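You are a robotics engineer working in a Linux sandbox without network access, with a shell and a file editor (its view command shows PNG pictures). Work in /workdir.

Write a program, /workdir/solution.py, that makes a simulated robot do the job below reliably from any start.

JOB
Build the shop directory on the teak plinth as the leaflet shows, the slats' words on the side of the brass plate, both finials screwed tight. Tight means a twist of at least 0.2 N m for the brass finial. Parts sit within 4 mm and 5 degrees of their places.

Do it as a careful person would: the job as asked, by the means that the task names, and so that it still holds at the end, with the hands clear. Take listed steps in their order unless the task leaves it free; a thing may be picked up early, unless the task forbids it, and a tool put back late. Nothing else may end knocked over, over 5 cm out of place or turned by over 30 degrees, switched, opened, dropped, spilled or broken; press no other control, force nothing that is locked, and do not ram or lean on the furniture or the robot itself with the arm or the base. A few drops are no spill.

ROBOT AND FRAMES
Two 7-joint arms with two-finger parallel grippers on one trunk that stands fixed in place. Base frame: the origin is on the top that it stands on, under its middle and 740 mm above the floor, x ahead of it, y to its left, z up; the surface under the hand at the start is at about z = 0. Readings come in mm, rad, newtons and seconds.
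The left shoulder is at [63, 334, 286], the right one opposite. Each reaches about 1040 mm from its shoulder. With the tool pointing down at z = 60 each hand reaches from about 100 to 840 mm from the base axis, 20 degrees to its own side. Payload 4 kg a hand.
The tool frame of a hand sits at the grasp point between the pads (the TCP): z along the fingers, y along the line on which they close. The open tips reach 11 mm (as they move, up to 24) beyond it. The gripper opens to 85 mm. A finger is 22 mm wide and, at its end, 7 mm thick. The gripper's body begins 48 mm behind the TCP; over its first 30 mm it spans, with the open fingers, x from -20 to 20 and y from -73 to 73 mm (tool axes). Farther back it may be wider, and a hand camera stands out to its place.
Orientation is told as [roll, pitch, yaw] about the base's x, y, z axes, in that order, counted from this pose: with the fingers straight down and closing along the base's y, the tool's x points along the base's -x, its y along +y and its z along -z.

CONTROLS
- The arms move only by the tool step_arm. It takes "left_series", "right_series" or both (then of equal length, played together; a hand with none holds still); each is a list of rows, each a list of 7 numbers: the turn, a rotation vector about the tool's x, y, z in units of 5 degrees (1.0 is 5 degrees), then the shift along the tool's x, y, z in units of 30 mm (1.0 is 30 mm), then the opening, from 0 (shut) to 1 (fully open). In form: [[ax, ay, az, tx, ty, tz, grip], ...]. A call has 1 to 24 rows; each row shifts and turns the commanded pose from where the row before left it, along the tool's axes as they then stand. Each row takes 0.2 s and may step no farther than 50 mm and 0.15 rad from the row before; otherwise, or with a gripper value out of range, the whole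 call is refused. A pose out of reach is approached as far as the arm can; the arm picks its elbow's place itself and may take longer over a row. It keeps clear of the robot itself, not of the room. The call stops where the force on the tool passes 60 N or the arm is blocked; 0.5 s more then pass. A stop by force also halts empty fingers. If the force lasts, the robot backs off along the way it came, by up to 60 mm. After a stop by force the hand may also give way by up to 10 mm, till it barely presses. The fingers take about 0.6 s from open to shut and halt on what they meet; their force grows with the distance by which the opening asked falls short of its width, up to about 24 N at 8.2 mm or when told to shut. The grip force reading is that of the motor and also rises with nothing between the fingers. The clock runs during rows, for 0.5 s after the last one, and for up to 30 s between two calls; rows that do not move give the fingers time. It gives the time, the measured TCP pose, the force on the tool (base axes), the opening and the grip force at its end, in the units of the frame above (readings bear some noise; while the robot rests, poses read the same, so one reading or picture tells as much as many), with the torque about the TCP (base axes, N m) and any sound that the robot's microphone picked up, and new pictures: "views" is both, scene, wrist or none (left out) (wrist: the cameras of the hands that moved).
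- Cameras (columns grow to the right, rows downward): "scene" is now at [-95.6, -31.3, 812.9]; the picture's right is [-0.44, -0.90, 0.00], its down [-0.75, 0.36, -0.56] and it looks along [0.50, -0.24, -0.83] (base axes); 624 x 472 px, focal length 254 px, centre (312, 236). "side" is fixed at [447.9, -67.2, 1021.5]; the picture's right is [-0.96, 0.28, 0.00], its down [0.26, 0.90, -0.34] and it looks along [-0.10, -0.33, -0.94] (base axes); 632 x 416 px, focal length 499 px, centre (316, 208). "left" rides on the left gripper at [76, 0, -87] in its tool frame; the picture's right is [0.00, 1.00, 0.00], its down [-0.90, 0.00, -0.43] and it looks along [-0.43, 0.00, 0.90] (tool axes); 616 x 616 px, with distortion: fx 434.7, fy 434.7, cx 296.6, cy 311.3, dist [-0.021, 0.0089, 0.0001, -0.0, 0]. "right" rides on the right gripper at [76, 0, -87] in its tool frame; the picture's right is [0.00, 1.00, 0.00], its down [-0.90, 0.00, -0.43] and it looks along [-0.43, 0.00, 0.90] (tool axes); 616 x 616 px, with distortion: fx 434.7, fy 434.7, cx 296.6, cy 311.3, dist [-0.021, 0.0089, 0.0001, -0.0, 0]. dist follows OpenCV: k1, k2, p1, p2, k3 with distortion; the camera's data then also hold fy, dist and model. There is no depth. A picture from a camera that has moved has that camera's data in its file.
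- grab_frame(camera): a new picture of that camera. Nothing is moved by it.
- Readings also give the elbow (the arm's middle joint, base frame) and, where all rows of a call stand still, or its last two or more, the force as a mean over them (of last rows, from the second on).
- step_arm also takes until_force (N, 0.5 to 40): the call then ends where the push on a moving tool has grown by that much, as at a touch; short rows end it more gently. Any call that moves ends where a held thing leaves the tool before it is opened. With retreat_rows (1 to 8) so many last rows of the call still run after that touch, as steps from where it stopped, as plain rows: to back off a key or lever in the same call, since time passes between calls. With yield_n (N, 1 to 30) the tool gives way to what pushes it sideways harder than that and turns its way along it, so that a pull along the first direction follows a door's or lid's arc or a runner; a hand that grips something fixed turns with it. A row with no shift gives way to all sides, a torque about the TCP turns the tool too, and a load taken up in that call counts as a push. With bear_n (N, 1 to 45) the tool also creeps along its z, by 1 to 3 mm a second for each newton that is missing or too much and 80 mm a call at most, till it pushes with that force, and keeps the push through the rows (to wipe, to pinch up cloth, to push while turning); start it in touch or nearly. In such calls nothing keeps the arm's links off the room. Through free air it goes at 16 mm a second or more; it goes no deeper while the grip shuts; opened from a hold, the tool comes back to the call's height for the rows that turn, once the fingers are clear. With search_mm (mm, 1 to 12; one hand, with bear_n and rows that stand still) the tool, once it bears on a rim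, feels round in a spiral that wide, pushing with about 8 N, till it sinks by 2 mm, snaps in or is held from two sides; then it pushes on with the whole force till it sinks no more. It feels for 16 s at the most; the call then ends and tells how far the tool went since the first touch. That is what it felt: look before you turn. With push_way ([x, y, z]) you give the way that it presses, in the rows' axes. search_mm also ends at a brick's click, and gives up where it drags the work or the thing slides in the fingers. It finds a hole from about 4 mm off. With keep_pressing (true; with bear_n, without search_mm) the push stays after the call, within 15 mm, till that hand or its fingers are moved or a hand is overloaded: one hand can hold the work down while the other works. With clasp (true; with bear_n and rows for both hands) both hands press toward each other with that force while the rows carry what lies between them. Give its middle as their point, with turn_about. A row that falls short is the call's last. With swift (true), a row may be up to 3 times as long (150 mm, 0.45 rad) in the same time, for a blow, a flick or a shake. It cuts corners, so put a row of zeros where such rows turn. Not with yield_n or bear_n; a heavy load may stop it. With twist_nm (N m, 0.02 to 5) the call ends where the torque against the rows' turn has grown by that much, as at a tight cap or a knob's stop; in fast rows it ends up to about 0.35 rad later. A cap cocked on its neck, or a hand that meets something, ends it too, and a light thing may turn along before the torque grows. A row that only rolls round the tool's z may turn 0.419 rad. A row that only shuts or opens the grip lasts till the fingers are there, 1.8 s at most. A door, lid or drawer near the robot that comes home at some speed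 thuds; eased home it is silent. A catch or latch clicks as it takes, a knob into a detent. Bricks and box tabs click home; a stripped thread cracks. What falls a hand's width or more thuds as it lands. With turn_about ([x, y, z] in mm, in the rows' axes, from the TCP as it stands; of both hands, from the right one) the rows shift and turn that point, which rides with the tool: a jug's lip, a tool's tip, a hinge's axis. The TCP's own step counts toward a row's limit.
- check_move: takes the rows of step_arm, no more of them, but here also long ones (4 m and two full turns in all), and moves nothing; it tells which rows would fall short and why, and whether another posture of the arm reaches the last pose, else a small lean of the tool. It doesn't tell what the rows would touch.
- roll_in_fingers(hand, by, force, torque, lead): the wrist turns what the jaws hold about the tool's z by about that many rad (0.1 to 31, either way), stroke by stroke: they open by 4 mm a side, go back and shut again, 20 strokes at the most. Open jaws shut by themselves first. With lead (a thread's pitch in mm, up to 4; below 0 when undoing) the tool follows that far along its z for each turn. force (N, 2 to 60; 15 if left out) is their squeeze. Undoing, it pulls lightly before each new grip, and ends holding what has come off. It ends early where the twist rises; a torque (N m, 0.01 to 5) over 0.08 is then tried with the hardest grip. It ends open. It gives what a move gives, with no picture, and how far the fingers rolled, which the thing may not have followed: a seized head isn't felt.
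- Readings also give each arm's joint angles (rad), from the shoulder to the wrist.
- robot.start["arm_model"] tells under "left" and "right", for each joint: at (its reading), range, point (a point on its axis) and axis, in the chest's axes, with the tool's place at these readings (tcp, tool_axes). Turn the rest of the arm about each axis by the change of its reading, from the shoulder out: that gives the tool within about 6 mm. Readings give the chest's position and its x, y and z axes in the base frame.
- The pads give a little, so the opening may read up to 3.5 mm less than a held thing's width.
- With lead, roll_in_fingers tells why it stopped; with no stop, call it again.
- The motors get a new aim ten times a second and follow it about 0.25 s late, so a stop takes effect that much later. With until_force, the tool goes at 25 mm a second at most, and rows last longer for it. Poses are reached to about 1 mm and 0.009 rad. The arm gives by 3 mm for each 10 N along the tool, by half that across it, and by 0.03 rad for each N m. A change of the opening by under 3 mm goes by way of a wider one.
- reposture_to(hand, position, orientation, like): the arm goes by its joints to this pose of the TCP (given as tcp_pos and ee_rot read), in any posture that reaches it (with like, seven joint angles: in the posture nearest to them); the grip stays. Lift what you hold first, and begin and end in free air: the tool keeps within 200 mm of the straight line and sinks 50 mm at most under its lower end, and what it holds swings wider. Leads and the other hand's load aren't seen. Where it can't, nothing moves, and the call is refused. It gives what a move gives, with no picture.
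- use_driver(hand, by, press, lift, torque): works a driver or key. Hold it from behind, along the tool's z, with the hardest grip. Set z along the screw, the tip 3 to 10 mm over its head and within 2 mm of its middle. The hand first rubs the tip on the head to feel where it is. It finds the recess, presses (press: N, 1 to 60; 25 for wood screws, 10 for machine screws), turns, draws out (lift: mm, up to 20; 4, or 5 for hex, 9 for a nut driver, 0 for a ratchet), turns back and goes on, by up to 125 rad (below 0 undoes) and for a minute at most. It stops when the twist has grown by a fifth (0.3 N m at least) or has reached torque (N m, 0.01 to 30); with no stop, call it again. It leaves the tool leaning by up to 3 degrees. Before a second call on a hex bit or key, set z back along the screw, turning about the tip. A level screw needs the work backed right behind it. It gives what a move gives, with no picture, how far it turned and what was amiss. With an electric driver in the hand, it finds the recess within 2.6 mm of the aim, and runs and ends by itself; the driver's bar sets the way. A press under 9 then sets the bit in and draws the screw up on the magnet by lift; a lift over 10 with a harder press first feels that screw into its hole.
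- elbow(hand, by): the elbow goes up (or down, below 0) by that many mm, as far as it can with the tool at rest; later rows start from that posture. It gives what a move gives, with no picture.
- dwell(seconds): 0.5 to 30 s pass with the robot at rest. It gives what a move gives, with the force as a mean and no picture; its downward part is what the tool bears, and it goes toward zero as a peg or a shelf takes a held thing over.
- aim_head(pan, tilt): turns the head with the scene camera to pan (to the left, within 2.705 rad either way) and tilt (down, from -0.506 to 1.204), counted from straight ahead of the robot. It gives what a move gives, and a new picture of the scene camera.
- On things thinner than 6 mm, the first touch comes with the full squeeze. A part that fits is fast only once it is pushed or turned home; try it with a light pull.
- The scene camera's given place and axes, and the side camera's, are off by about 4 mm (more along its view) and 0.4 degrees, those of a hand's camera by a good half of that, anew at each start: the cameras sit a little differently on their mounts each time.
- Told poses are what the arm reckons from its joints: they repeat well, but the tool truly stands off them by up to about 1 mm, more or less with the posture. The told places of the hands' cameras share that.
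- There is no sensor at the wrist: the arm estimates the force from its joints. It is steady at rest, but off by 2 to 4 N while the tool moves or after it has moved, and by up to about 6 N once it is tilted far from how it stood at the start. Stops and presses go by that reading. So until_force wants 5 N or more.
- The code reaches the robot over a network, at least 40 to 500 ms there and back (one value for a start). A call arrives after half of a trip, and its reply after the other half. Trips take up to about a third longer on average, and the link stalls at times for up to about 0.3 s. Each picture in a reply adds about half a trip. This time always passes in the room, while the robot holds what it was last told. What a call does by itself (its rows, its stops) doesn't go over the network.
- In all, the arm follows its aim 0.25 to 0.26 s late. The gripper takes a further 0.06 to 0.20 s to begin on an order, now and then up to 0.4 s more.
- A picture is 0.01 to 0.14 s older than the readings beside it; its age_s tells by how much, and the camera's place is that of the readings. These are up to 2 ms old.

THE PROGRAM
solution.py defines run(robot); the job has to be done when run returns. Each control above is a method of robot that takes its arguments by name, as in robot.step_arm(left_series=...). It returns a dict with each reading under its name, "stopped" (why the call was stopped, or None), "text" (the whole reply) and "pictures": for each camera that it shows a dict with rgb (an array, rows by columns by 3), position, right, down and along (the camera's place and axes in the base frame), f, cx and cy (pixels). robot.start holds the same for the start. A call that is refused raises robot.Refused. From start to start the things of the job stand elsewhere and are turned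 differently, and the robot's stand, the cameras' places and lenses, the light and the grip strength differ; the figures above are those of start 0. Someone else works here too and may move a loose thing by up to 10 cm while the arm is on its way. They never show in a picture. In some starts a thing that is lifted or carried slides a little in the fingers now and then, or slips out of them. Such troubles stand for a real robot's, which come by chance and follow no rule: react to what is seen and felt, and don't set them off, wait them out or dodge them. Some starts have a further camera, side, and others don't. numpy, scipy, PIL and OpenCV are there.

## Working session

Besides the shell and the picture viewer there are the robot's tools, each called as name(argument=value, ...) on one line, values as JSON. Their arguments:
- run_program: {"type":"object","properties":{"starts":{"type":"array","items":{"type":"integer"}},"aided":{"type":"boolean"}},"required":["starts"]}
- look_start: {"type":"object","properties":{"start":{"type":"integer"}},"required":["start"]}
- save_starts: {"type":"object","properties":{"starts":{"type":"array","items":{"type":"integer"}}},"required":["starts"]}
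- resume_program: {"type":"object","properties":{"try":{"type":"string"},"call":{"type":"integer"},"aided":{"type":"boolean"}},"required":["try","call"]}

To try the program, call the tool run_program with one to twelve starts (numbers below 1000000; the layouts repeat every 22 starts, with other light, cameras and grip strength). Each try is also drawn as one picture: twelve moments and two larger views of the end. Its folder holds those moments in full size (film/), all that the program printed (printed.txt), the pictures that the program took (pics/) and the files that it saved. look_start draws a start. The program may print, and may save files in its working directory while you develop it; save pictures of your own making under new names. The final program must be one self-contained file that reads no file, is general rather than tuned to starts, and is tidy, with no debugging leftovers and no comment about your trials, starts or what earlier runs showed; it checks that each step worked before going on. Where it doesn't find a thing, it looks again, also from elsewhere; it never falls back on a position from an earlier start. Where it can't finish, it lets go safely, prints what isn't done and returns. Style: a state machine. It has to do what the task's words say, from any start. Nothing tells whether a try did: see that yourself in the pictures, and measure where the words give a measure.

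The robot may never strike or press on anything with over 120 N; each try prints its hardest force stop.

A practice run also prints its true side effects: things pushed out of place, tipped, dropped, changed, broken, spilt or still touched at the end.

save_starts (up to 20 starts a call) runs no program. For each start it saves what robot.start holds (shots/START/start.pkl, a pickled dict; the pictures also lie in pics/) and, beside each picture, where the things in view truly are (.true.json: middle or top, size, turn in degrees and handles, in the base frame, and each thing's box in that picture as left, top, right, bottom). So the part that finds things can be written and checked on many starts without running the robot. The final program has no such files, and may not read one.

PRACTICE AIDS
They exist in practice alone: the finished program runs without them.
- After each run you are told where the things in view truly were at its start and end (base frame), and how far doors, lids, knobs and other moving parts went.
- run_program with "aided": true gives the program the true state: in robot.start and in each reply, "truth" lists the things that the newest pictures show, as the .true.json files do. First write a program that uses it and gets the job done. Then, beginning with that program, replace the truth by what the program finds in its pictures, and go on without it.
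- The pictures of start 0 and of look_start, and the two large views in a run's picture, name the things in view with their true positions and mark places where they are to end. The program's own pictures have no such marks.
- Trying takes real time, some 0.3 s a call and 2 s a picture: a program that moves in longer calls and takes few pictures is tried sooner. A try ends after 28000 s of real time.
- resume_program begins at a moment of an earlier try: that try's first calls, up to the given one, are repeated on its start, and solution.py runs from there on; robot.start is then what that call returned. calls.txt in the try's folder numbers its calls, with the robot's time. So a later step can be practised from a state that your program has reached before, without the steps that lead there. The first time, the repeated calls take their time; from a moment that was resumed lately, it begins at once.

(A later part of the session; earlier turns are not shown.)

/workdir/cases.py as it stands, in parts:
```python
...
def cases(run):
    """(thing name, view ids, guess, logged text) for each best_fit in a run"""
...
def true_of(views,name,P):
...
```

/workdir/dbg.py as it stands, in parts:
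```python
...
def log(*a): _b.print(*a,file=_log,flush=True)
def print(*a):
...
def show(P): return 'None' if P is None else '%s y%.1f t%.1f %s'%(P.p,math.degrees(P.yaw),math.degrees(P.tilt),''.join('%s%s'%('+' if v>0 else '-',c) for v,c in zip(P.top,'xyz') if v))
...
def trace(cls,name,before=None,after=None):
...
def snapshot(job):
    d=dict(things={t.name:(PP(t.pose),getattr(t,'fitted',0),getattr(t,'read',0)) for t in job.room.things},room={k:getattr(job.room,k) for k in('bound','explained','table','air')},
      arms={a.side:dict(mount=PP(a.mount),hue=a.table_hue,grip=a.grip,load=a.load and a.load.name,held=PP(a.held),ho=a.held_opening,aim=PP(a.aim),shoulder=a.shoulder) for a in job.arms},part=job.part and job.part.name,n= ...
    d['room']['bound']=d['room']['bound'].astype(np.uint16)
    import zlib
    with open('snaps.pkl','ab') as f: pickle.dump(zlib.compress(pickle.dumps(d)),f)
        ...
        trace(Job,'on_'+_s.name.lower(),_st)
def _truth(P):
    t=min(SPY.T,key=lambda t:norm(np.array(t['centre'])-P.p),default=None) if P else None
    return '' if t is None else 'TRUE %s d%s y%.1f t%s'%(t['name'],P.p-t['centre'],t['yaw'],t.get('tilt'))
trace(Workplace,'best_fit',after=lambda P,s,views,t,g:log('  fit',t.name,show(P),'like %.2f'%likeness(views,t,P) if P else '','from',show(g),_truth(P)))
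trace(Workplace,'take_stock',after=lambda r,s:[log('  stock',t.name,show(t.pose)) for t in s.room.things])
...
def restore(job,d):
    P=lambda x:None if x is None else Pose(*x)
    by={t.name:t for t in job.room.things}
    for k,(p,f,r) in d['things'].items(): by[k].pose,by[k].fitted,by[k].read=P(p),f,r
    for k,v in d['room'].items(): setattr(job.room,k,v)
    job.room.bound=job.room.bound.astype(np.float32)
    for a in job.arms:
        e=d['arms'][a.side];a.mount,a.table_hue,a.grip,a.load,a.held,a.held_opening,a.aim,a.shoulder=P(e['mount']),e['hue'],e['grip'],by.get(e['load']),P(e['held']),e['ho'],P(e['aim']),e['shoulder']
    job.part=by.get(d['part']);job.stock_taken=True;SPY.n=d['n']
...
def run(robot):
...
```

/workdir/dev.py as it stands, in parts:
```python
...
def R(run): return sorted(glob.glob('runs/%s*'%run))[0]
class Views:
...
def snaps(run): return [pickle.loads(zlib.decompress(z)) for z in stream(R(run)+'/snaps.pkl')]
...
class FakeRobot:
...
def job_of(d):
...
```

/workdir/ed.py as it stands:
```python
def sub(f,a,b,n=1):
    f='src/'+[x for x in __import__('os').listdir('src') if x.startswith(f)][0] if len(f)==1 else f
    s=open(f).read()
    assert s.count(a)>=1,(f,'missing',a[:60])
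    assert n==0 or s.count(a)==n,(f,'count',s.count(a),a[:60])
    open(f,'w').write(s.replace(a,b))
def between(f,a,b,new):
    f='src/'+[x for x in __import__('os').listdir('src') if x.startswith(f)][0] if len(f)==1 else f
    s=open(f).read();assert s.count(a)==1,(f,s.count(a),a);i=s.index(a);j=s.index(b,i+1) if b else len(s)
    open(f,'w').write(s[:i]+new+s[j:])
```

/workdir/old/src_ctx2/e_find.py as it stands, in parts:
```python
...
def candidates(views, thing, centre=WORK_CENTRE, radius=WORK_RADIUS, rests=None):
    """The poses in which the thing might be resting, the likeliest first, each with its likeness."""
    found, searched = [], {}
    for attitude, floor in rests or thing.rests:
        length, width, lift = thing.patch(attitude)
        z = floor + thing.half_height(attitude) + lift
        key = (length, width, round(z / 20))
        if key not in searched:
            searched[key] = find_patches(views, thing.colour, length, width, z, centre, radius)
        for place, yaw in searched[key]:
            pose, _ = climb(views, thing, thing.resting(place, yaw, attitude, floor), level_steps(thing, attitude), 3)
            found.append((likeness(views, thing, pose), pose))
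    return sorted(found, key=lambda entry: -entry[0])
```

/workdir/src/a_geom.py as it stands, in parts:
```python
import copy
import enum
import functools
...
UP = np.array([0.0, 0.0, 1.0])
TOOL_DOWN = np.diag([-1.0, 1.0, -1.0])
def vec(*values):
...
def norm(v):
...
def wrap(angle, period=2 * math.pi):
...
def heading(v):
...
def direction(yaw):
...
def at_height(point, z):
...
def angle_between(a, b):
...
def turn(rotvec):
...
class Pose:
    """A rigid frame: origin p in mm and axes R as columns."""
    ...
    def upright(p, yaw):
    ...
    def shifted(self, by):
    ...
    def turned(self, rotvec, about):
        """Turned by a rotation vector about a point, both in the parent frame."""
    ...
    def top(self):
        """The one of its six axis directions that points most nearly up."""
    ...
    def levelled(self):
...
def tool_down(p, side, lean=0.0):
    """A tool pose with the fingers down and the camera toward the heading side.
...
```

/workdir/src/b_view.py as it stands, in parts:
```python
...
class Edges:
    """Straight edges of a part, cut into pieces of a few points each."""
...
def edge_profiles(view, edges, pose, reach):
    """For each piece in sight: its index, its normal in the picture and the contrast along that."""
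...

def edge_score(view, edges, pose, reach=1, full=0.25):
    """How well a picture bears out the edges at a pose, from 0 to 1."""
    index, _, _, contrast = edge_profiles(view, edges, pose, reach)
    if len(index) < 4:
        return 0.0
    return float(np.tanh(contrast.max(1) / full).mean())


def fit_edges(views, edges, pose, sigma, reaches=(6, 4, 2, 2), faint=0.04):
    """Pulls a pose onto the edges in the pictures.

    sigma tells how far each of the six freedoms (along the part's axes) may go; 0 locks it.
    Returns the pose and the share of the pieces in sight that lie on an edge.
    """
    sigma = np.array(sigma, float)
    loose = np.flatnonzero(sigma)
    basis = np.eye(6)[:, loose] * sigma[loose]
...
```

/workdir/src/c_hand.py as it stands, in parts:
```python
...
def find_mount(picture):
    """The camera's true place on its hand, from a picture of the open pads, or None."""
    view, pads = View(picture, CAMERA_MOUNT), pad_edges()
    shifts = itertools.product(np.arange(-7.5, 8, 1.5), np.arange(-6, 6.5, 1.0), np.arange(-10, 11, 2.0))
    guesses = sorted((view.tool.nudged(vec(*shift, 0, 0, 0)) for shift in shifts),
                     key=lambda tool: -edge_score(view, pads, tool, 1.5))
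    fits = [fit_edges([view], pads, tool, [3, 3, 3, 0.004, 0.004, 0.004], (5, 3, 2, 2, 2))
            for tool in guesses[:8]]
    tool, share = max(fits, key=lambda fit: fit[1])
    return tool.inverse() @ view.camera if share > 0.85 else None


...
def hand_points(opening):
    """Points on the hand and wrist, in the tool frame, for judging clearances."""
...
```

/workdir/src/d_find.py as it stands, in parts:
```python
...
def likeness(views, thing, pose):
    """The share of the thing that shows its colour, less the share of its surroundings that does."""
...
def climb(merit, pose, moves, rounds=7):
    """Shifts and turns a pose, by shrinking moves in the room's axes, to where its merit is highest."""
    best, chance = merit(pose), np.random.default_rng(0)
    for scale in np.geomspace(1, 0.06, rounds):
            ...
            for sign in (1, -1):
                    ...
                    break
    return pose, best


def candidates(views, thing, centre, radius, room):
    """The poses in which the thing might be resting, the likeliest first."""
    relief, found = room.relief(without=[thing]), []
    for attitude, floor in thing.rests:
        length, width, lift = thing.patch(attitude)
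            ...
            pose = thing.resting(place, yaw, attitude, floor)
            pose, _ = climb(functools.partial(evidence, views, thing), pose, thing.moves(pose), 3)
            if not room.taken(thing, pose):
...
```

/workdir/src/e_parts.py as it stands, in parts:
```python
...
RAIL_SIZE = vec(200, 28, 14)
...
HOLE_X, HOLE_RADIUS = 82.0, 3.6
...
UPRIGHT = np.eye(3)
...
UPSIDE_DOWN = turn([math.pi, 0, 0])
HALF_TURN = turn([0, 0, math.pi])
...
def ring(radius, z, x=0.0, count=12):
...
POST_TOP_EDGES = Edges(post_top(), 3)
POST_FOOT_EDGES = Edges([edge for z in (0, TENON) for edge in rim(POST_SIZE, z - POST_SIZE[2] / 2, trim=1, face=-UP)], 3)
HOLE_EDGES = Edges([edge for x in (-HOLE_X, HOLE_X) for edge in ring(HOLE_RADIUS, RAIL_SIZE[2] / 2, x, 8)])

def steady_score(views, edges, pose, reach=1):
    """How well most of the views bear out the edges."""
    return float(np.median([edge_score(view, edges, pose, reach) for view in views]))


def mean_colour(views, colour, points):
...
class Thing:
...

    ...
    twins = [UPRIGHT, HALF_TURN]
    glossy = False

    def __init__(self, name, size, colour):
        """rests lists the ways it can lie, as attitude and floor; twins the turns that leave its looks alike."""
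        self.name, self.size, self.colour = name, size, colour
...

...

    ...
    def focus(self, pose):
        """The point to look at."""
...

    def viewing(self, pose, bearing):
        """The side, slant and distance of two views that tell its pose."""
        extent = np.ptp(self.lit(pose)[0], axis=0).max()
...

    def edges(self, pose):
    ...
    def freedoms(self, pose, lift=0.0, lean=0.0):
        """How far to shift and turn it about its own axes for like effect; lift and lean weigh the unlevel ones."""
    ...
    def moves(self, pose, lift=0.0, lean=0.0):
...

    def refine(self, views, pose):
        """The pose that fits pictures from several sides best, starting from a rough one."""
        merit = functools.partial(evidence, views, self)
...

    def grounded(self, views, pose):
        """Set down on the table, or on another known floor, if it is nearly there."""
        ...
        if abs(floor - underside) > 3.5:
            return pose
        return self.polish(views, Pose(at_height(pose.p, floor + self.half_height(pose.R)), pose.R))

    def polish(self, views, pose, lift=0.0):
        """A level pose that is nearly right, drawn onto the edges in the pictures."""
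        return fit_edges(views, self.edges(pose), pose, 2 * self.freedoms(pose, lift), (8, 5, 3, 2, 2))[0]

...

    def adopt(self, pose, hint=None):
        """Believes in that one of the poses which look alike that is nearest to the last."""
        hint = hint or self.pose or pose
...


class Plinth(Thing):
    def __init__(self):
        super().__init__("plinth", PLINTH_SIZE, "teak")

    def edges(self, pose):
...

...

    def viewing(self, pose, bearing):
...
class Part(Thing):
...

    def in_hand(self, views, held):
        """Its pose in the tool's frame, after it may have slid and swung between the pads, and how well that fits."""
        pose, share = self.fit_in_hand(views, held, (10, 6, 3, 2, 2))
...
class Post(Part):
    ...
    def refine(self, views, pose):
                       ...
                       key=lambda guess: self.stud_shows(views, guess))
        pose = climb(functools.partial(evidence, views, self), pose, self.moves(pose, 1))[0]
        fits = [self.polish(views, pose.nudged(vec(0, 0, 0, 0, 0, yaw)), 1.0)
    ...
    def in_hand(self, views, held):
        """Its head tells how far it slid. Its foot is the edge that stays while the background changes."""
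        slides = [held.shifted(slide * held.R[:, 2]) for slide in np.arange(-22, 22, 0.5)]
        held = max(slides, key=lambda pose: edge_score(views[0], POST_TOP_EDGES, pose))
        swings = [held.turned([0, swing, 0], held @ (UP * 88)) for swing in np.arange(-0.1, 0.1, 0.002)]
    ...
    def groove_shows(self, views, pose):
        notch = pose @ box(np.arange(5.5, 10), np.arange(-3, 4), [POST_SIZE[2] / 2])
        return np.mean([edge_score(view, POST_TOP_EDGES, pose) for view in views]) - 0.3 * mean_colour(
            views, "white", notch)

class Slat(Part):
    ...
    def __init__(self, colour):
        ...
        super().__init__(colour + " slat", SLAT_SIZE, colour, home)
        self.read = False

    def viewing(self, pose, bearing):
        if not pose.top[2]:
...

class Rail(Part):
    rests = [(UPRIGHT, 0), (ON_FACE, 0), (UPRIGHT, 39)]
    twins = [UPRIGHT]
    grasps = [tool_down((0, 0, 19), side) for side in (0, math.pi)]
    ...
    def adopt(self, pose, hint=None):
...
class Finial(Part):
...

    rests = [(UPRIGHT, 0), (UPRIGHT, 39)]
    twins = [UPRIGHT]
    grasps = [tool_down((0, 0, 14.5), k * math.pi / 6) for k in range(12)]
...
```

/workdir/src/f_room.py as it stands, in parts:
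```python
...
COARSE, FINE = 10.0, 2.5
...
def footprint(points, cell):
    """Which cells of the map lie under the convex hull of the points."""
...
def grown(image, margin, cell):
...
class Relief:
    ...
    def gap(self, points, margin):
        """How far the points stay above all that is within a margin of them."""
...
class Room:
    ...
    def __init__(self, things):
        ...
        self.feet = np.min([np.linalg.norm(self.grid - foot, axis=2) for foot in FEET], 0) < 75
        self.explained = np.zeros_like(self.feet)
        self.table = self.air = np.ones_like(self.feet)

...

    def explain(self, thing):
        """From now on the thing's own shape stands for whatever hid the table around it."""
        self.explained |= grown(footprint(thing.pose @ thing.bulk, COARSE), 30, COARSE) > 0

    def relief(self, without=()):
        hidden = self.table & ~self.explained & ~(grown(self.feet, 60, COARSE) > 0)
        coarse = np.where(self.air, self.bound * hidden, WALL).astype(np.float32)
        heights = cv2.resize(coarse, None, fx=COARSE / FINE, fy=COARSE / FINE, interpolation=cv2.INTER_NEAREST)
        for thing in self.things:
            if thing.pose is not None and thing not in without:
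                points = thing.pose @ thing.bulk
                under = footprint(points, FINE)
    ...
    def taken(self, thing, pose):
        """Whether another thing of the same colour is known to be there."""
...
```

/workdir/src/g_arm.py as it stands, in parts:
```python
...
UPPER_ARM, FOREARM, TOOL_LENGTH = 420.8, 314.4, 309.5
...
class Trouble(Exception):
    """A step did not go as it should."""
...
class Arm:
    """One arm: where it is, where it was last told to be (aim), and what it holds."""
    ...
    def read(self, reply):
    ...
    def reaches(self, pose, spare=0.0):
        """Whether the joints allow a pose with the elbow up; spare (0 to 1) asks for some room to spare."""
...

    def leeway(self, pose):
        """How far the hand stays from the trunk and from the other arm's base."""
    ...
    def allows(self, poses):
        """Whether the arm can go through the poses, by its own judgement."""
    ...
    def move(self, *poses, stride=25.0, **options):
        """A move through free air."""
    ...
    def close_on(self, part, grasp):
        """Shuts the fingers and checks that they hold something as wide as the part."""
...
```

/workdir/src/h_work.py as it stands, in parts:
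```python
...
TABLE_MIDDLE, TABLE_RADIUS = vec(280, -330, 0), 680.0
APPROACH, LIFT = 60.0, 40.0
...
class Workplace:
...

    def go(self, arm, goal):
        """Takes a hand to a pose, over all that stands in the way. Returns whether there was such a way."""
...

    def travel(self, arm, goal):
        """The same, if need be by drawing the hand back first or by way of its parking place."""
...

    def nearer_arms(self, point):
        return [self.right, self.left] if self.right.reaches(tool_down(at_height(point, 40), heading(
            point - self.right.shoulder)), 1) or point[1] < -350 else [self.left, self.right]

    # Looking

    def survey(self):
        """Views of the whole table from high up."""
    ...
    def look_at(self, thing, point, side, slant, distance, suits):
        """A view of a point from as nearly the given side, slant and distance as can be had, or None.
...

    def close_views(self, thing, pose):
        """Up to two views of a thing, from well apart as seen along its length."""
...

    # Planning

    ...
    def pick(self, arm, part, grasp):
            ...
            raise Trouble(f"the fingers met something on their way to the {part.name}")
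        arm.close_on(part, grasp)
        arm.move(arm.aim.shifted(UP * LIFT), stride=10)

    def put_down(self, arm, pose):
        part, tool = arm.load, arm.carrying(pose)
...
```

```bash
cd /workdir && time python t16.py 019_start0 019_start1 019_start2 019_start4 019_start9 019_start13; grep post tmp/t16.txt | cut -c1-100 | awk '{print $1,$2,$4,$5,$6,$7,$8,$9,$10,$11,$12,$13}'
```

```text
start0 first [8, 9] L0.71 E0.95 z101 +z d[0.2 0.4 0.2] 
start0 first [14, 15] L0.57 E0.93 z102 +z d[ 0.1 -1.3 -1.9]
start0 second [16, 17] L0.68 E0.95 z101 +z d[-0.1 -0.3 0.2] 
start0 second [22, 23] L0.72 E0.94 z104 +z d[0.1 0.6 0.1] 
start1 first [8, 9] L0.54 E0.62 z111 +z d[ 5.6 -0.8 10.5]
start1 first [10] L0.53 E0.62 z11 -x d[ 178.5 79.1 -101. ]
start1 first [13, 14] L0.42 E0.28 z21 -x d[171. 84.9 -91.5] 
start1 first [17, 18] L0.45 E0.28 z30 -x d[192.2 80.7 -81.8] 
start1 first [21, 22] L0.30 E0.26 z17 -x d[206.1 99.8 -95. ]
start1 first [26, 27] L0.37 E0.19 z11 -x d[ 276.9 115.1 -101.
start1 first [28, 29] L0.42 E0.38 z35 -x d[261.1 163.8 -77.2] 
start1 first [30, 31] L0.12 E0.34 z134 -y d[227.2 180.1 21.2] 
start1 first [35, 36] L0.23 E0.40 z174 -y d[190.3 186.6 62.6] 
start1 first [40, 41] L0.34 E0.51 z64 -x d[189.2 152.7 -48.2] 
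start1 first [45, 46] L0.41 E0.55 z89 -x d[179.2 200.2 -22.6] 
start1 first [49, 50] L0.41 E0.49 z64 +y d[193.6 198.7 -48.4] 
start2 first [8, 9] L0.65 E0.55 z111 +z d[ 3.3 2.6 10.4]
start4 first [8, 9] L0.68 E0.95 z100 +z d[-0.5 0. -0.1] 
start4 first [14, 15] L0.60 E0.93 z102 +z d[-0.4 0.2 -1.3] 
start4 second [16, 17] L0.74 E0.98 z100 +z d[-0.3 0.3 -0.3] 
start4 second [22, 23] L0.73 E0.95 z103 +z d[-0. 0.3 -0.2] 
start9 first [8, 9] L0.57 E0.91 z100 +z d[-0.9 0.2 -0.4] 
start9 first [16, 17] L0.48 E0.60 z112 +z d[ 2.6 4.1 11.1]
start9 first [18] L0.51 E0.22 z41 -x d[ 60.5 173.3 -71. ]
start9 first [24, 25] L0.46 E0.37 z55 -x d[267.3 246.1 38.1] 
start9 first [26, 27] L0.32 E0.38 z195 +z d[151.8 186.8 184.9] 
start9 first [34, 35] L0.91 E0.93 z29 -x d[7.7 5.4 2.5] 
start9 first [36, 37] L0.89 E0.92 z22 -x d[2.5 1.4 2. ]
start9 first [39, 40] L0.37 E0.37 z63 +z d[ 4.4 -5.3 63.3]
start9 first [41, 42] L0.86 E0.90 z11 -x d[-9.5 -8.9 0. ]
start9 first [46, 47] L0.15 E0.30 z11 -x d[58.4 21.8 0. ]
start9 first [48, 49] L0.98 E0.98 z11 -x d[-19.5 -12.7 -0. ]
start9 first [51, 52] L0.85 E0.81 z41 -x d[1. 1.7 3. ]
start9 first [54, 55] L0.96 E1.00 z11 -x d[-0.8 0.4 0. ]
start9 first [57, 58] L0.72 E0.96 z94 +z d[-0.9 -0.1 -0.4] 
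start9 first [63, 64] L0.64 E0.93 z101 +z d[-0.8 -0.8 -2.6] 
start9 second [65, 66] L0.22 E0.37 z92 +z d[125.1 61.5 80.1] 
start9 second [67, 68] L0.83 E0.98 z25 -x d[-1. 1.2 0.5] 
start9 second [72, 73] L0.84 E0.98 z20 -x d[-0.9 1. 0.3] 
start9 second [75, 76] L0.67 E0.92 z94 +z d[-0.5 0. -0.1] 
start9 second [81, 82] L0.71 E0.95 z103 +z d[-0.4 -0.3 -0.1] 
start13 first [8, 9] L0.58 E0.94 z99 +z d[ 0.4 1.2 -1.4]
start13 first [14, 15] L0.73 E0.99 z102 +z d[-0.2 -0.7 -2. ]
start13 second [16, 17] L0.68 E0.92 z98 +z d[ 0.7 1.6 -2.4]
start13 second [22, 23] L0.72 E0.92 z102 +z d[ 0.6 0.3 -1.2]
real	0m18.959s
user	0m31.639s
sys	0m1.359s
```

```bash
cd /workdir && grep -v post tmp/t16.txt | tr -s ' ' | cut -c6-70 | awk '{k=$1" "$2; if (c[k]++<3) print}' | column -c 200 | head -60
```

```text
bash: column: command not found
```

```bash
cd /workdir && grep -v post tmp/t16.txt | sed 's/ slat//' | tr -s ' ' | cut -c6-70 | awk '{k=$1" "$2; if (c[k]++<3) print}' | paste - - 
```

```text
0 plinth [6, 7] L0.62 E0.86 z20 +z d[ 0.9 0.3 -0.5]	0 blue [24, 25] L0.96 E0.98 z21 +z d[-0.6 -1.5 0. ]
1 plinth [6, 7] L0.58 E0.84 z20 +z d[ 0.4 -0.2 -0.5]	1 plinth [11, 12] L0.59 E0.84 z20 +z d[ 0.2 -0.8 -0.5]
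1 plinth [15, 16] L0.55 E0.85 z20 +z d[ 0.4 -1. -0.5]	2 plinth [6, 7] L0.56 E0.84 z20 +z d[ 0.9 0.9 -0.5]
2 plinth [18, 19] L0.54 E0.70 z20 +z d[ 0.8 0.6 -0.5]	2 plinth [21, 22] L0.53 E0.68 z20 +z d[ 1. 0.8 -0.5]
4 plinth [6, 7] L0.65 E0.87 z20 +z d[ 0.5 1.2 -0.5]	4 blue [24, 25] L0.98 E0.99 z21 +z d[-1.6 -0.5 0. ]
4 blue [27, 28] L0.98 E0.98 z13 +z d[-0.6 -0.8 0. ]	4 blue [30, 31] L0.97 E0.98 z13 +z d[-0.7 0.3 0. ]
4 plinth [32, 33] L0.57 E0.64 z19 +z d[-0.2 -0.4 -1.2]	4 plinth [36, 37] L0.58 E0.65 z19 +z d[ 0. 0.4 -1.2]
9 plinth [6, 7] L0.73 E0.85 z20 +z d[-0. 1.5 -0.5]	9 plinth [19, 20] L0.73 E0.86 z20 +z d[-0.7 -0.1 -0.5]
9 plinth [22, 23] L0.70 E0.86 z20 +z d[-0.3 0.2 -0.5]	9 blue [83] L0.95 E0.94 z25 +z d[ 3.9 -4.2 4.5]
9 blue [85, 86] L0.95 E0.98 z13 +z d[-1.5 0.9 0. ]	9 blue [89, 90] L0.92 E0.93 z52 +z d[ 3.3 -1. 0. ]
9 yellow [91, 92] L0.93 E0.99 z21 +z d[-0.6 -0.4 0. ]	13 plinth [6, 7] L0.63 E0.83 z20 +z d[ 0.6 0.1 -0.5]
13 blue [24, 25] L0.96 E0.97 z21 +z d[0.2 0.5 0. ]	13 blue [29, 30] L0.89 E0.92 z52 +z d[0.8 0. 0. ]
13 yellow [31, 32] L0.99 E0.98 z21 +z d[-0.1 -0.9 0. ]	13 yellow [34, 35] L0.99 E0.99 z13 +z d[0.3 0. 0. ]
13 yellow [39, 40] L0.91 E0.91 z78 +z d[ 0.6 -1.1 -0.2]	13 green [41, 42] L0.97 E0.91 z21 +z d[0.5 1.1 0. ]
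13 green [46, 47] L0.90 E0.86 z103 +z d[-2.9 2.7 -0.7]	13 white [48, 49] L0.97 E1.00 z21 +z d[0.5 0.7 0. ]
13 plinth [53, 54] L0.45 E0.59 z19 +z d[ 0.2 0.2 -1. ]	13 white [55, 56] L0.92 E0.98 z13 +z d[0.1 0.1 0. ]
13 white [59, 60] L0.83 E0.89 z130 +z d[-4.7 3.5 -0.2]	13 red [61, 62] L0.84 E0.91 z21 +z d[-0.3 -1.1 0. ]
13 red [64, 65] L0.99 E0.86 z13 +z d[0.5 0.2 0. ]	13 red [69, 70] L0.86 E0.87 z155 +z d[ 3.9 -2.9 -0.9]
13 black [71, 72] L0.79 E0.86 z21 +z d[0.3 0.7 0. ]	13 black [76, 77] L0.81 E0.86 z182 +z d[ 0.7 1.3 -0. ]
13 top rail [78, 79] L0.73 E0.82 z7 +z d[ 1.2 0.5 -0. ]	13 top rail [82, 83] L0.55 E0.48 z194 +z d[ 3.1 0.7 -8.7]
13 top rail [90, 91] L0.48 E0.50 z196 +z d[ 4.6 -1. -7. ]	
```

```bash
cd /workdir && cp -r src old/src_ctx4 && python - <<'E'
from ed import *
# ---- edges
between('b','def edge_score(','def fit_edges(','''def edge_score(views, edges, pose, reach=1):
    """How well the pictures bear out the edges at a pose, from 0 to 1."""
    contrast = np.concatenate([edge_profiles(view, edges, pose, reach)[3].max(1, initial=0) for view in views])
    return float(np.tanh(contrast / 0.25).sum() / max(len(contrast), 4))


''')
sub('c','edge_score(view, pads','edge_score([view], pads')
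sub('e','edge_score(view, edges, pose, reach) for','edge_score([view], edges, pose, reach) for')
sub('e','edge_score(views[0], POST','edge_score(views[:1], POST')
# ---- fits
sub('e','''    glossy = False

''','''    glossy = False
    sure = 0.68

''')
between('e','''    def refine(self, views, pose):
        """The pose that fits pictures''','    def grounded(','''    def merit(self, views, pose):
        """How well the pictures bear out its edges and colour at a pose, from 0 to 1. Above sure it is taken as seen."""
        return 0.7 * edge_score(views, self.edges(pose), pose) + 0.3 * likeness(views, self, pose)

    def by_colour(self, views, pose, lift=0.0, lean=0.0):
        return climb(functools.partial(evidence, views, self), pose, self.moves(pose, lift, lean))

    def fits(self, views, guess):
        """Poses near a guess that the pictures suggest, the plainest first."""
        level = guess.levelled()
        yield self.polish(views, level)
        yield self.grounded(views, self.polish(views, level, 1))
        yield self.polish(views, self.by_colour(views, level))
        level = self.by_colour(views, level, 1)
        yield self.grounded(views, self.polish(views, level, 1))
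        for start in (guess, level):
            yield self.polish(views, self.by_colour(views, start, 1, 1), 1, 1)

    def refine(self, views, guess):
        """The merit and the pose of the best fit near a guess."""
        best = -1.0, guess
        for pose in self.fits(views, guess):
            if self.merit(views, pose) > best[0] + 0.03:
                best = self.merit(views, pose), pose
            if best[0] > 0.87:
                break
        return best

''')
between('e','''    def polish(self, views, pose, lift=0.0):
        """A level''','    def adopt(self, pose, hint=None):\n        """Bel','''    def polish(self, views, pose, lift=0.0, lean=0.0):
        """A pose that is nearly right, drawn onto the edges in the pictures."""
        return fit_edges(views, self.edges(pose), pose, 2 * self.freedoms(pose, lift, lean), (8, 5, 3, 2, 2))[0]

''')
sub('e','''class Plinth(Thing):
''','''class Plinth(Thing):
    sure = 0.45

''')
between('e','''    def refine(self, views, pose):
        return self.polish(views, climb(''','    def viewing(self, pose, bearing):\n        return [(pose.yaw','''    def fits(self, views, guess):
        yield self.polish(views, guess)
        yield self.polish(views, self.by_colour(views, guess))

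''')
between('e','''    def refine(self, views, pose):
        if not pose.top[2]:''','    def in_hand(self, views, held):\n        """Its head','''    def fits(self, views, guess):
        if not guess.top[2]:
            for pose in super().fits(views, guess):
                yield max((pose @ Pose(R=flip) for flip in (UPRIGHT, UPSIDE_DOWN)),
                          key=functools.partial(self.stud_shows, views))
            return
        for start in (guess, self.by_colour(views, guess), self.by_colour(views, guess, 1)):
            spins = (self.polish(views, start @ Pose.upright((0, 0, 0), k * math.pi / 6), 1) for k in range(12))
            yield max(spins, key=functools.partial(self.groove_shows, views))

''')
sub('e','''np.mean([edge_score(view, POST_TOP_EDGES, pose) for view in views]) - 0.3 * mean_colour(
            views, "white", notch)''','''edge_score(views, POST_TOP_EDGES, pose) - 0.3 * mean_colour(views, "white", notch)''')
sub('e','''        self.read = False

''','''        self.sure = 0.68 if colour in ("white", "black") else 0.55
        self.read = False

''')
sub('e','''class Rail(Part):
''','''class Rail(Part):
    sure = 0.6
''')
sub('e','''HOLE_EDGES = Edges([edge for x in (-HOLE_X, HOLE_X) for edge in ring(HOLE_RADIUS, RAIL_SIZE[2] / 2, x, 8)])''',
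'''HOLE_EDGES = Edges([edge for x in (-HOLE_X, HOLE_X) for edge in ring(HOLE_RADIUS, RAIL_SIZE[2] / 2, x)])''')
between('e','''    def refine(self, views, pose):
        return self.grounded(views, self.polish(views, Pose(pose.p), 1.0))''',None,'''    def merit(self, views, pose):
        return likeness(views, self, pose)

    def fits(self, views, guess):
        yield self.grounded(views, self.polish(views, Pose(guess.p), 1.0))

    def polish(self, views, pose, lift=0.0, lean=0.0):
        return self.by_colour(views, pose, lift, lean)
''')
sub('e','''    rests = [(UPRIGHT, 0), (UPRIGHT, 39)]
''','''    sure = 0.4
    rests = [(UPRIGHT, 0), (UPRIGHT, 39)]
''')
sub('d','    return pose, best\n','    return pose\n')
sub('d','pose, _ = climb(','pose = climb(')
sub('d','def candidates(views, thing, centre, radius, room):','def candidates(views, thing, centre, radius, room, rests=None):')
sub('d','in thing.rests:','in rests or thing.rests:')
# ---- room
sub('f','''        self.explained = np.zeros_like(self.feet)
''','''        self.claims = {}
''')
between('f','    def explain(self, thing):','        coarse = ','''    def explain(self, thing):
        """Lets the thing's own shape stand for whatever hid the table around it."""
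        self.claims[thing.name] = grown(footprint(thing.pose @ thing.bulk, COARSE), 30, COARSE) > 0

    def vacate(self, thing):
        """Notes that the thing has been taken from its place."""
        self.bound[self.claims.pop(thing.name, [])] = 0

    def relief(self, without=()):
        hidden = self.table & ~np.any([grown(self.feet, 60, COARSE) > 0, *self.claims.values()], 0)
''')
# ---- arm
sub('g','''    def leeway(self, pose):''','''    def posture(self):
        """The joint angles for the present pose with the elbow straight over the line from shoulder to wrist."""
        x, y, z = self.wrist(self.pose) - self.shoulder
        bend = math.acos(min(1, (x * x + y * y + z * z - UPPER_ARM ** 2 - FOREARM ** 2) / (2 * UPPER_ARM * FOREARM)))
        pitch = math.atan2(math.hypot(x, y), z) - heading(UPPER_ARM * direction(0) + FOREARM * direction(bend))
        forearm = turn(UP * math.atan2(y, x)) @ turn([0, pitch + bend, 0])
        a, b, c = Rotation.from_matrix(forearm.T @ self.pose.R @ HALF_TURN).as_euler("ZYZ")
        signs = np.resize([1 if self.side == "left" else -1, 1], 7)
        return min((wrap(signs * [-math.atan2(y, x), pitch, 0, bend, *wrist])
                    for wrist in ((a, b, c), (a + math.pi, -b, c + math.pi))), key=lambda q: norm(q - self.joints))

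    def straighten(self):
        """Brings the elbow back over the arm, from where it wanders as the wrist rolls."""
        drift = self.posture() - self.joints
        if abs(drift[2]) > 0.25:
            like = self.joints + drift * min(1, 0.6 / abs(drift).max())
            with contextlib.suppress(self.robot.Refused):
                self.read(self.robot.reposture_to(
                    hand=self.side, position=self.aim.p.tolist(), like=like.tolist(),
                    orientation=Rotation.from_matrix(self.aim.R @ TOOL_DOWN).as_euler("xyz").tolist()))

    def leeway(self, pose):''')
sub('a','import copy\n','import contextlib\nimport copy\n')
# ---- work
between('h','    def go(self, arm, goal):','    def travel(','''    def straighten(self, arm):
        if not arm.load and self.room.relief().gap(arm.pose @ hand_points(round(arm.opening)), 12.5) > 15:
            arm.straighten()

    def go(self, arm, goal):
        """Takes a hand to a pose, over all that stands in the way. Returns whether there was such a way."""
        self.straighten(arm)
        route = arm.route(goal, self.room.relief(without=[self.left.load, self.right.load]))
        if route is None or not arm.allows([*route[1::4], goal]):
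            return False
        arm.move(*route[1:], stride=30 if arm.load else 40)
        self.straighten(arm)
        return True

''')
between('h','    def nearer_arms(','    # Looking','''    def nearer_arms(self, point):
        tool = tool_down(at_height(point, max(point[2], 40)), heading(point - self.right.shoulder))
        return [self.right, self.left] if self.right.reaches(tool, 1) or point[1] < -350 else [self.left, self.right]

''')
between('h','    def close_views(','    # Planning','''    def close_views(self, thing, pose, aside):
        """Up to two views of a thing, from well apart as seen along its length, turned aside from the usual ones."""
        point, views = thing.focus(pose), []
        along = at_height(pose.R[:, thing.size.argmax()], 0) * (thing.size.max() > 100)
        across = np.eye(3) - np.outer(along, along)

        def suits(sight):
            return all(angle_between(across @ sight, across @ (view.camera.p - point)) > 0.45 for view in views)

        for side, slant, distance in thing.viewing(pose, heading(point - self.nearer_arms(point)[0].shoulder)):
            views += filter(None, [self.look_at(thing, point, side + aside, slant, distance, suits)])
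        return views

    def best_fit(self, views, thing, guess):
        """The merit and the pose of the best fit at a guess or, failing that, around it."""
        fits = [thing.refine(views, guess)]
        if fits[0][0] < thing.sure or norm(fits[0][1].p - guess.p) > 12:
            fits += [thing.refine(views, seed) for seed in candidates(views, thing, guess.p, 170, self.room)[:4]]
        return max((fit for fit in fits if not self.room.taken(thing, fit[1])), key=lambda fit: fit[0],
                   default=(0.0, guess))

    def sight(self, thing, guess):
        """Looks closely for a thing near a guess. Returns the views that showed it, or None."""
        for aside in (0, 0.5, -0.5):
            views = self.close_views(thing, guess, aside)
            merit, pose = self.best_fit(views, thing, guess) if views else (0.0, guess)
            if merit > thing.sure and norm(thing.focus(pose) - thing.focus(guess)) < 50:
                thing.adopt(pose)
                self.room.explain(thing)
                return views
            if merit < 0.6 * thing.sure:
                break
            guess = pose
        return None

    def locate(self, thing, *guesses):
        """Finds a thing where it is expected, or else anywhere on the table. Returns the views that showed it."""
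        def surveyed():
            yield from candidates(self.survey(), thing, TABLE_MIDDLE, TABLE_RADIUS, self.room)[:4]

        for guess in itertools.chain(filter(None, [*guesses, thing.pose]), surveyed()):
            views = self.sight(thing, guess)
            if views:
                return views
        raise Trouble(f"the {thing.name} is nowhere to be seen")

    def store_of(self, part):
        return {Post: self.holder, Slat: self.rack}.get(type(part))

    def take_stock(self):
        """Surveys the table and notes roughly where each loose thing is."""
        views = self.survey()
        things = [self.rack, self.holder, *(part for part in self.parts if not part.fitted)]
        for thing in things:
            thing.pose = None
        for thing in things if self.plinth.pose else [self.plinth, *things]:
            store = self.store_of(thing)
            area = (store.pose.p, store.size.max() / 2) if store and store.pose else (TABLE_MIDDLE, TABLE_RADIUS)
            for pose in (candidates(views, thing, *area, self.room, thing.rests[:1])
                         or candidates(views, thing, TABLE_MIDDLE, TABLE_RADIUS, self.room))[:1]:
                thing.adopt(pose, self.plinth.pose)
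                self.room.explain(thing)

''')
sub('h','''        arm.close_on(part, grasp)
        arm.move(arm.aim.shifted(UP * LIFT), stride=10)
''','''        arm.close_on(part, grasp)
        self.room.vacate(part)
        arm.move(arm.aim.shifted(UP * LIFT), stride=10)
''')
# ---- dev
sub('dbg.py',"('bound','explained','table','air')","('bound','claims','table','air')")
sub('dbg.py',"trace(Workplace,'best_fit',after=lambda P,s,views,t,g:log('  fit',t.name,show(P),'like %.2f'%likeness(views,t,P) if P else '','from',show(g),_truth(P)))",
"trace(Workplace,'best_fit',after=lambda r,s,views,t,g:log('  fit',t.name,show(r[1]),'m%.2f'%r[0],'from',show(g),_truth(r[1],t)))")
between('dbg.py','def _truth(P):','trace(Workplace,\'best_fit\'','''def _truth(P,th):
    p=P@(UP*11.5) if isinstance(th,Post) else P.p
    t=min([t for t in SPY.T if th.name.split()[-1] in t['name'] and 'holder' not in t['name']],key=lambda t:norm(np.array(t['centre'])-p),default=None)
    return '' if t is None else 'TRUE d%s y%.0f t%s'%(p-t['centre'],t['yaw'],t.get('tilt'))
''')
sub('dbg.py',"    job.room.bound=job.room.bound.astype(np.float32)\n","    job.room.bound=job.room.bound.astype(np.float32)\n    if 'explained' in d['room']: job.room.claims={'old':d['room']['explained']}\n")
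sub('dev.py',"    job.room.bound=job.room.bound.astype(np.float32)\n","    job.room.bound=job.room.bound.astype(np.float32)\n    if 'explained' in d['room']: job.room.claims={'old':d['room']['explained']}\n")
E
cat > t16.py <<'E'
from cases import *
from multiprocessing import Pool
def one(run):
    V=Views(run);S=snaps(run);out=[]
    for name,ids,guess,n,l in cases(run):
        if 'plinth' in name and n>100 and len(out)%3: continue
        job=job_of([d for d in S if d['n']<=n][-1] if any(d['n']<=n for d in S) else S[0]);t=job.by[name];vs=V[ids]
        for k,p in vs[-1].things.items(): job.by[k].pose=p
        t0=time.process_time();m,P=job.best_fit(vs,t,guess);tr,d=true_of(vs,name,P)
        out.append('%s %s %s m%.2f%s z%.0f %s d%s %.1fs'%(run[9:],name[:6],ids[0],m,'' if m>t.sure else '?',P.p[2],show(P)[-2:],None if d is None else np.round(d,1),time.process_time()-t0))
    return out
if __name__=='__main__':
    with Pool(2) as p:
        L=sum(p.map(one,sys.argv[1:]),[])
    open('tmp/t16.txt','w').write('\n'.join(L))
E
cat > t17.py <<'E'
from dev import *
st=FakeRobot.start
def fk(side,q):
    m=st['arm_model'][side];T=Pose(m['tcp'],np.array(m['tool_axes']).T)
    for k in range(6,-1,-1): T=T.turned(np.array(m['axis'][k])*(q[k]-m['at'][k]),np.array(m['point'][k]))
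    return T.shifted(np.array(st['chest position']))
rng=np.random.default_rng(0)
for side in('left','right'):
    a=Arm(FakeRobot(),side);print(side,a.joints,a.posture())
    for _ in range(3):
        q=vec(rng.uniform(-1,1),rng.uniform(0,.8),0,rng.uniform(1,2),rng.uniform(-.6,.6),rng.uniform(.6,1.5),rng.uniform(-2,2));a.pose=fk(side,q);a.joints=q;print(q,a.posture()-q)
a=Arm(FakeRobot(),'left')
for q in ([45,38,-52,101,32,50,15],[44,28,-23,114,-26,34,-90],[64,35,-29,94,20,56,110],[34,-16,-22,102,-3,94,9],[10,2,-46,113,-10,74,-50]):
    q=np.radians(q);a.joints=q;a.pose=fk('left',q);g=a.posture();print(np.degrees(g-q),'dev',fk('left',(q+g)/2).p-(a.pose.p+fk('left',g).p)/2,fk('left',g).p-a.pose.p)
E
python t17.py; time python t16.py 019_start0 019_start1 019_start2 019_start4 019_start9 019_start13; tr -s ' ' < tmp/t16.txt | paste - - -
```

```text
left [ 0.69  0.62 -0.17  0.8   0.1   1.72  2.32] [ 0.78  0.61  0.    0.81 -0.    1.72  2.36]
[ 0.27  0.22  0.    1.04 -0.58  1.33  1.65] [ 0.02 -0.01  0.    0.01  0.01 -0.01 -0.01]
[ 0.21  0.58  0.    1.54  0.52  1.33 -1.99] [ 0.01 -0.    0.    0.01 -0.    0.   -0.01]
[ 0.71  0.03  0.    1.73 -0.39  1.38  0.17] [ 0.02  0.    0.   -0.   -0.   -0.01 -0.02]
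right [-0.32  0.32  0.42  1.5  -0.13  1.36 -2.4 ] [-0.6   0.3   0.    1.49  0.    1.35 -2.54]
[-0.4   0.34  0.    1.03 -0.45  1.2   0.59] [ 0.01 -0.    0.    0.    0.01 -0.01 -0.01]
[0.23 0.31 0.   2.   0.58 1.22 0.6 ] [ 0.02  0.01  0.   -0.01 -0.01  0.01 -0.01]
[ 0.38  0.31  0.    1.14  0.27  1.07 -0.76] [ 0.01  0.01  0.   -0.01  0.01  0.01 -0.01]
[ 33.91 -10.32  52.     0.62 -40.78  -5.22  35.55] dev [ -6.91  19.1  -21.21] [-4.65 -4.37 -0.01]
[ 17.79  -2.06  23.     0.24 -15.56   5.64  13.55] dev [-0.83  3.3  -3.89] [-4.33 -4.78  0.05]
[ 19.17  -3.12  29.     0.04 -19.62  -2.12  16.48] dev [-1.12  4.92 -5.67] [-4.67 -4.25 -0.04]
[ 35.27   1.57  22.     0.36   5.58  -0.14 -13.79] dev [-0.33  1.74  1.6 ] [-4.61 -4.59 -0.07]
[46.52 -1.56 46.    0.92 -1.56  0.03  0.1 ] dev [ 0.5   0.83 -1.16] [-4.43 -4.86 -0.01]
0 plinth 6 m0.78 z20 +z d[ 0.9 0.3 -0.5] 0.3s	0 first 8 m0.88 z100 +z d[-0.3 0.6 -0.2] 0.3s	0 first 14 m0.82 z102 +z d[ 0.1 -1.3 -1.9] 0.6s
0 second 16 m0.87 z101 +z d[-0.1 -0.3 0.2] 0.3s	0 second 22 m0.88 z104 +z d[0.1 0.6 0.1] 0.3s	0 blue s 24 m0.98 z21 +z d[-0.6 -1.5 0. ] 0.1s
1 plinth 6 m0.76 z20 +z d[ 0.4 -0.2 -0.5] 0.3s	1 first 8 m0.80 z100 +z d[ 0.1 -0.4 -0.8] 0.6s	1 first 10 m0.84 z102 +z d[ 1.4 -1.4 1.1] 1.2s
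1 plinth 11 m0.77 z20 +z d[ 0.2 -0.8 -0.5] 0.2s	1 first 13 m0.47? z41 -x d[226.3 169.3 -71. ] 2.0s	1 plinth 15 m0.76 z20 +z d[ 0.4 -1. -0.5] 0.2s
1 first 17 m0.90 z101 +z d[-0.5 0.4 0.9] 1.8s	1 plinth 19 m0.77 z20 +z d[ 0.1 -0.8 -0.5] 0.2s	1 first 21 m0.48? z-0 -x d[ 270.3 199.4 -109.4] 2.1s
1 plinth 24 m0.74 z20 +z d[ 0.3 -0.7 -0.5] 0.2s	1 first 26 m0.56? z131 +z d[ 85.1 161.5 30.7] 2.3s	1 first 28 m0.72 z-14 -x d[ 151.3 119.7 -126.2] 2.5s
1 first 30 m0.44? z41 -x d[ 99.2 271.6 -71. ] 2.2s	1 first 35 m0.44? z27 -x d[100.5 306.4 -84.8] 2.3s	1 first 40 m0.46? z64 -x d[189.2 152.7 -48.2] 2.2s
1 plinth 43 m0.76 z20 +z d[ 0.2 -0.8 -0.5] 0.2s	1 first 45 m0.63? z100 +z d[241.4 269.4 -0.1] 2.3s	1 first 49 m0.47? z72 -y d[197.7 193. -40.2] 2.1s
2 plinth 6 m0.76 z20 +z d[ 1. 1.1 -0.5] 0.2s	2 first 8 m0.81 z100 +z d[ 0.6 -0.3 -0. ] 0.5s	2 plinth 18 m0.65 z20 +z d[ 0.8 0.6 -0.5] 0.2s
2 plinth 21 m0.64 z20 +z d[ 1. 0.8 -0.5] 0.2s	4 plinth 6 m0.80 z20 +z d[ 0.5 1.3 -0.5] 0.3s	4 first 8 m0.87 z100 +z d[-0.5 0. -0.1] 0.5s
4 first 14 m0.84 z102 +z d[-0.4 0.2 -1.3] 0.5s	4 second 16 m0.91 z100 +z d[-0.3 0.3 -0.3] 0.3s	4 second 22 m0.89 z103 +z d[-0. 0.3 -0.2] 0.3s
4 blue s 24 m0.98 z21 +z d[-1.6 -0.5 0. ] 0.1s	4 blue s 27 m0.98 z13 +z d[-0.6 -0.7 0. ] 0.1s	4 blue s 30 m0.97 z13 +z d[-0.7 0.4 0. ] 0.1s
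4 blue s 34 m0.97 z13 +z d[-0.7 0.4 0. ] 0.1s	4 plinth 36 m0.62 z19 +z d[-0.3 -0.4 -1.2] 0.2s	4 blue s 38 m0.96 z13 +z d[-0.4 0.8 0. ] 0.1s
4 blue s 42 m0.96 z13 +z d[-0.6 0.7 0. ] 0.1s	4 plinth 44 m0.62 z19 +z d[-0.3 0.2 -1.2] 0.2s	4 blue s 46 m0.98 z13 +z d[-0.9 0.5 0. ] 0.1s
4 blue s 50 m0.97 z13 +z d[-0.7 0.5 0. ] 0.1s	4 plinth 52 m0.62 z19 +z d[-0.5 -0.4 -1.2] 0.2s	4 blue s 54 m0.97 z13 +z d[-0.6 0.7 0. ] 0.1s
4 blue s 58 m0.97 z13 +z d[-0.7 0.5 0. ] 0.1s	4 plinth 60 m0.62 z19 +z d[-0.1 -0.5 -1.2] 0.2s	4 blue s 62 m0.97 z13 +z d[-0.7 0.4 0. ] 0.1s
9 plinth 6 m0.81 z20 +z d[-0.3 0.4 -0.5] 0.2s	9 first 8 m0.81 z100 +z d[-0.9 0.2 -0.4] 0.6s	9 first 16 m0.82 z100 +z d[-0.9 0.2 -0.5] 0.6s
9 first 18 m0.57? z58 -x d[-45.3 169.9 -52.9] 1.3s	9 plinth 19 m0.82 z20 +z d[-0.7 -0.1 -0.5] 0.2s	9 plinth 22 m0.81 z20 +z d[-0.3 0.2 -0.5] 0.2s
9 first 24 m0.73 z-9 -x d[129.6 231.7 -31.4] 2.5s	9 first 26 m0.70 z-5 -x d[129.5 228.4 -27.2] 2.2s	9 first 34 m0.92 z28 -x d[7.5 5. 2.1] 1.8s
9 first 36 m0.91 z22 -x d[2.2 1.2 1.9] 0.3s	9 first 39 m0.92 z11 -x d[-2.1 0. 0. ] 1.5s	9 first 41 m0.90 z11 -x d[-4. -2.9 0. ] 0.1s
9 plinth 44 m0.82 z20 +z d[-0.5 0.2 -0.5] 0.2s	9 first 46 m0.98 z11 -x d[-19.5 -13.1 0. ] 1.5s	9 first 48 m0.98 z11 -x d[-19.5 -12.7 0. ] 0.2s
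9 first 51 m0.93 z39 -x d[ 0. -0.2 0.6] 2.1s	9 first 54 m0.99 z11 -x d[-0.8 0.4 0. ] 0.1s	9 first 57 m0.89 z94 +z d[-0.9 -0.1 -0.4] 0.3s
9 first 63 m0.84 z101 +z d[-0.8 -0.8 -2.6] 0.5s	9 second 65 m0.91 z11 -x d[-15. -19.1 -12. ] 1.7s	9 second 67 m0.93 z25 -x d[-0.7 1.2 0.8] 0.4s
9 plinth 70 m0.70 z19 +z d[ 0.1 1.4 -1.4] 0.2s	9 second 72 m0.94 z21 -x d[-0.8 1.2 0.5] 1.8s	9 second 75 m0.85 z94 +z d[-0.5 0. -0.1] 0.6s
9 second 81 m0.88 z103 +z d[-0.5 -0.3 -0.1] 0.3s	9 blue s 83 m0.96 z21 +z d[-0.4 0.4 0. ] 0.1s	9 blue s 85 m0.97 z13 +z d[-0.7 0.1 0. ] 0.1s
9 blue s 89 m0.93 z52 +z d[-1.7 0.4 -0.3] 0.1s	9 yellow 91 m0.97 z21 +z d[-0.6 -0.5 0. ] 0.1s	13 plinth 6 m0.77 z20 +z d[ 0.6 0.1 -0.5] 0.3s
13 first 8 m0.83 z99 +z d[ 0.4 1.2 -1.4] 0.6s	13 first 14 m0.91 z102 +z d[-0.2 -0.7 -1.9] 0.3s	13 second 16 m0.85 z98 +z d[ 0.7 1.6 -2.4] 0.6s
13 second 22 m0.86 z102 +z d[ 0.6 0.3 -1.2] 0.5s	13 blue s 24 m0.97 z21 +z d[0.2 0.5 0. ] 0.1s	13 blue s 29 m0.92 z52 +z d[ 0.8 0.1 -0.5] 0.1s
13 yellow 31 m0.98 z21 +z d[-0.1 -0.9 0. ] 0.1s	13 yellow 34 m0.99 z13 +z d[0.3 0. 0. ] 0.1s	13 yellow 39 m0.91 z78 +z d[-0. -0.3 -0.5] 0.1s
13 green 41 m0.93 z21 +z d[0.5 1. 0. ] 0.2s	13 green 46 m0.87 z104 +z d[-0.2 0.4 -0.5] 0.5s	13 white 48 m0.99 z21 +z d[0.6 0.7 0. ] 0.1s
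13 white 55 m0.96 z13 +z d[0.1 0.1 0. ] 0.2s	13 white 59 m0.88 z130 +z d[ 0.4 -0.1 -0.5] 0.2s	13 red sl 61 m0.89 z21 +z d[-0.6 -1. 0. ] 0.2s
13 red sl 64 m0.90 z13 +z d[0.5 0.2 0. ] 0.1s	13 red sl 69 m0.86 z156 +z d[ 0.3 -0.3 -0.5] 0.4s	13 black 71 m0.84 z21 +z d[0.3 0.7 0. ] 0.5s
13 black 76 m0.85 z182 +z d[ 1.8 0.6 -0.5] 0.4s	13 top ra 78 m0.81 z7 +z d[1.2 0.5 0. ] 0.5s	13 top ra 82 m0.68 z203 +z d[-0.1 1. -0.1] 0.4s
13 top ra 90 m0.68 z203 +z d[ 0.3 0.1 -0.1] 0.4s		
real	0m34.721s
user	1m3.411s
sys	0m1.018s
```

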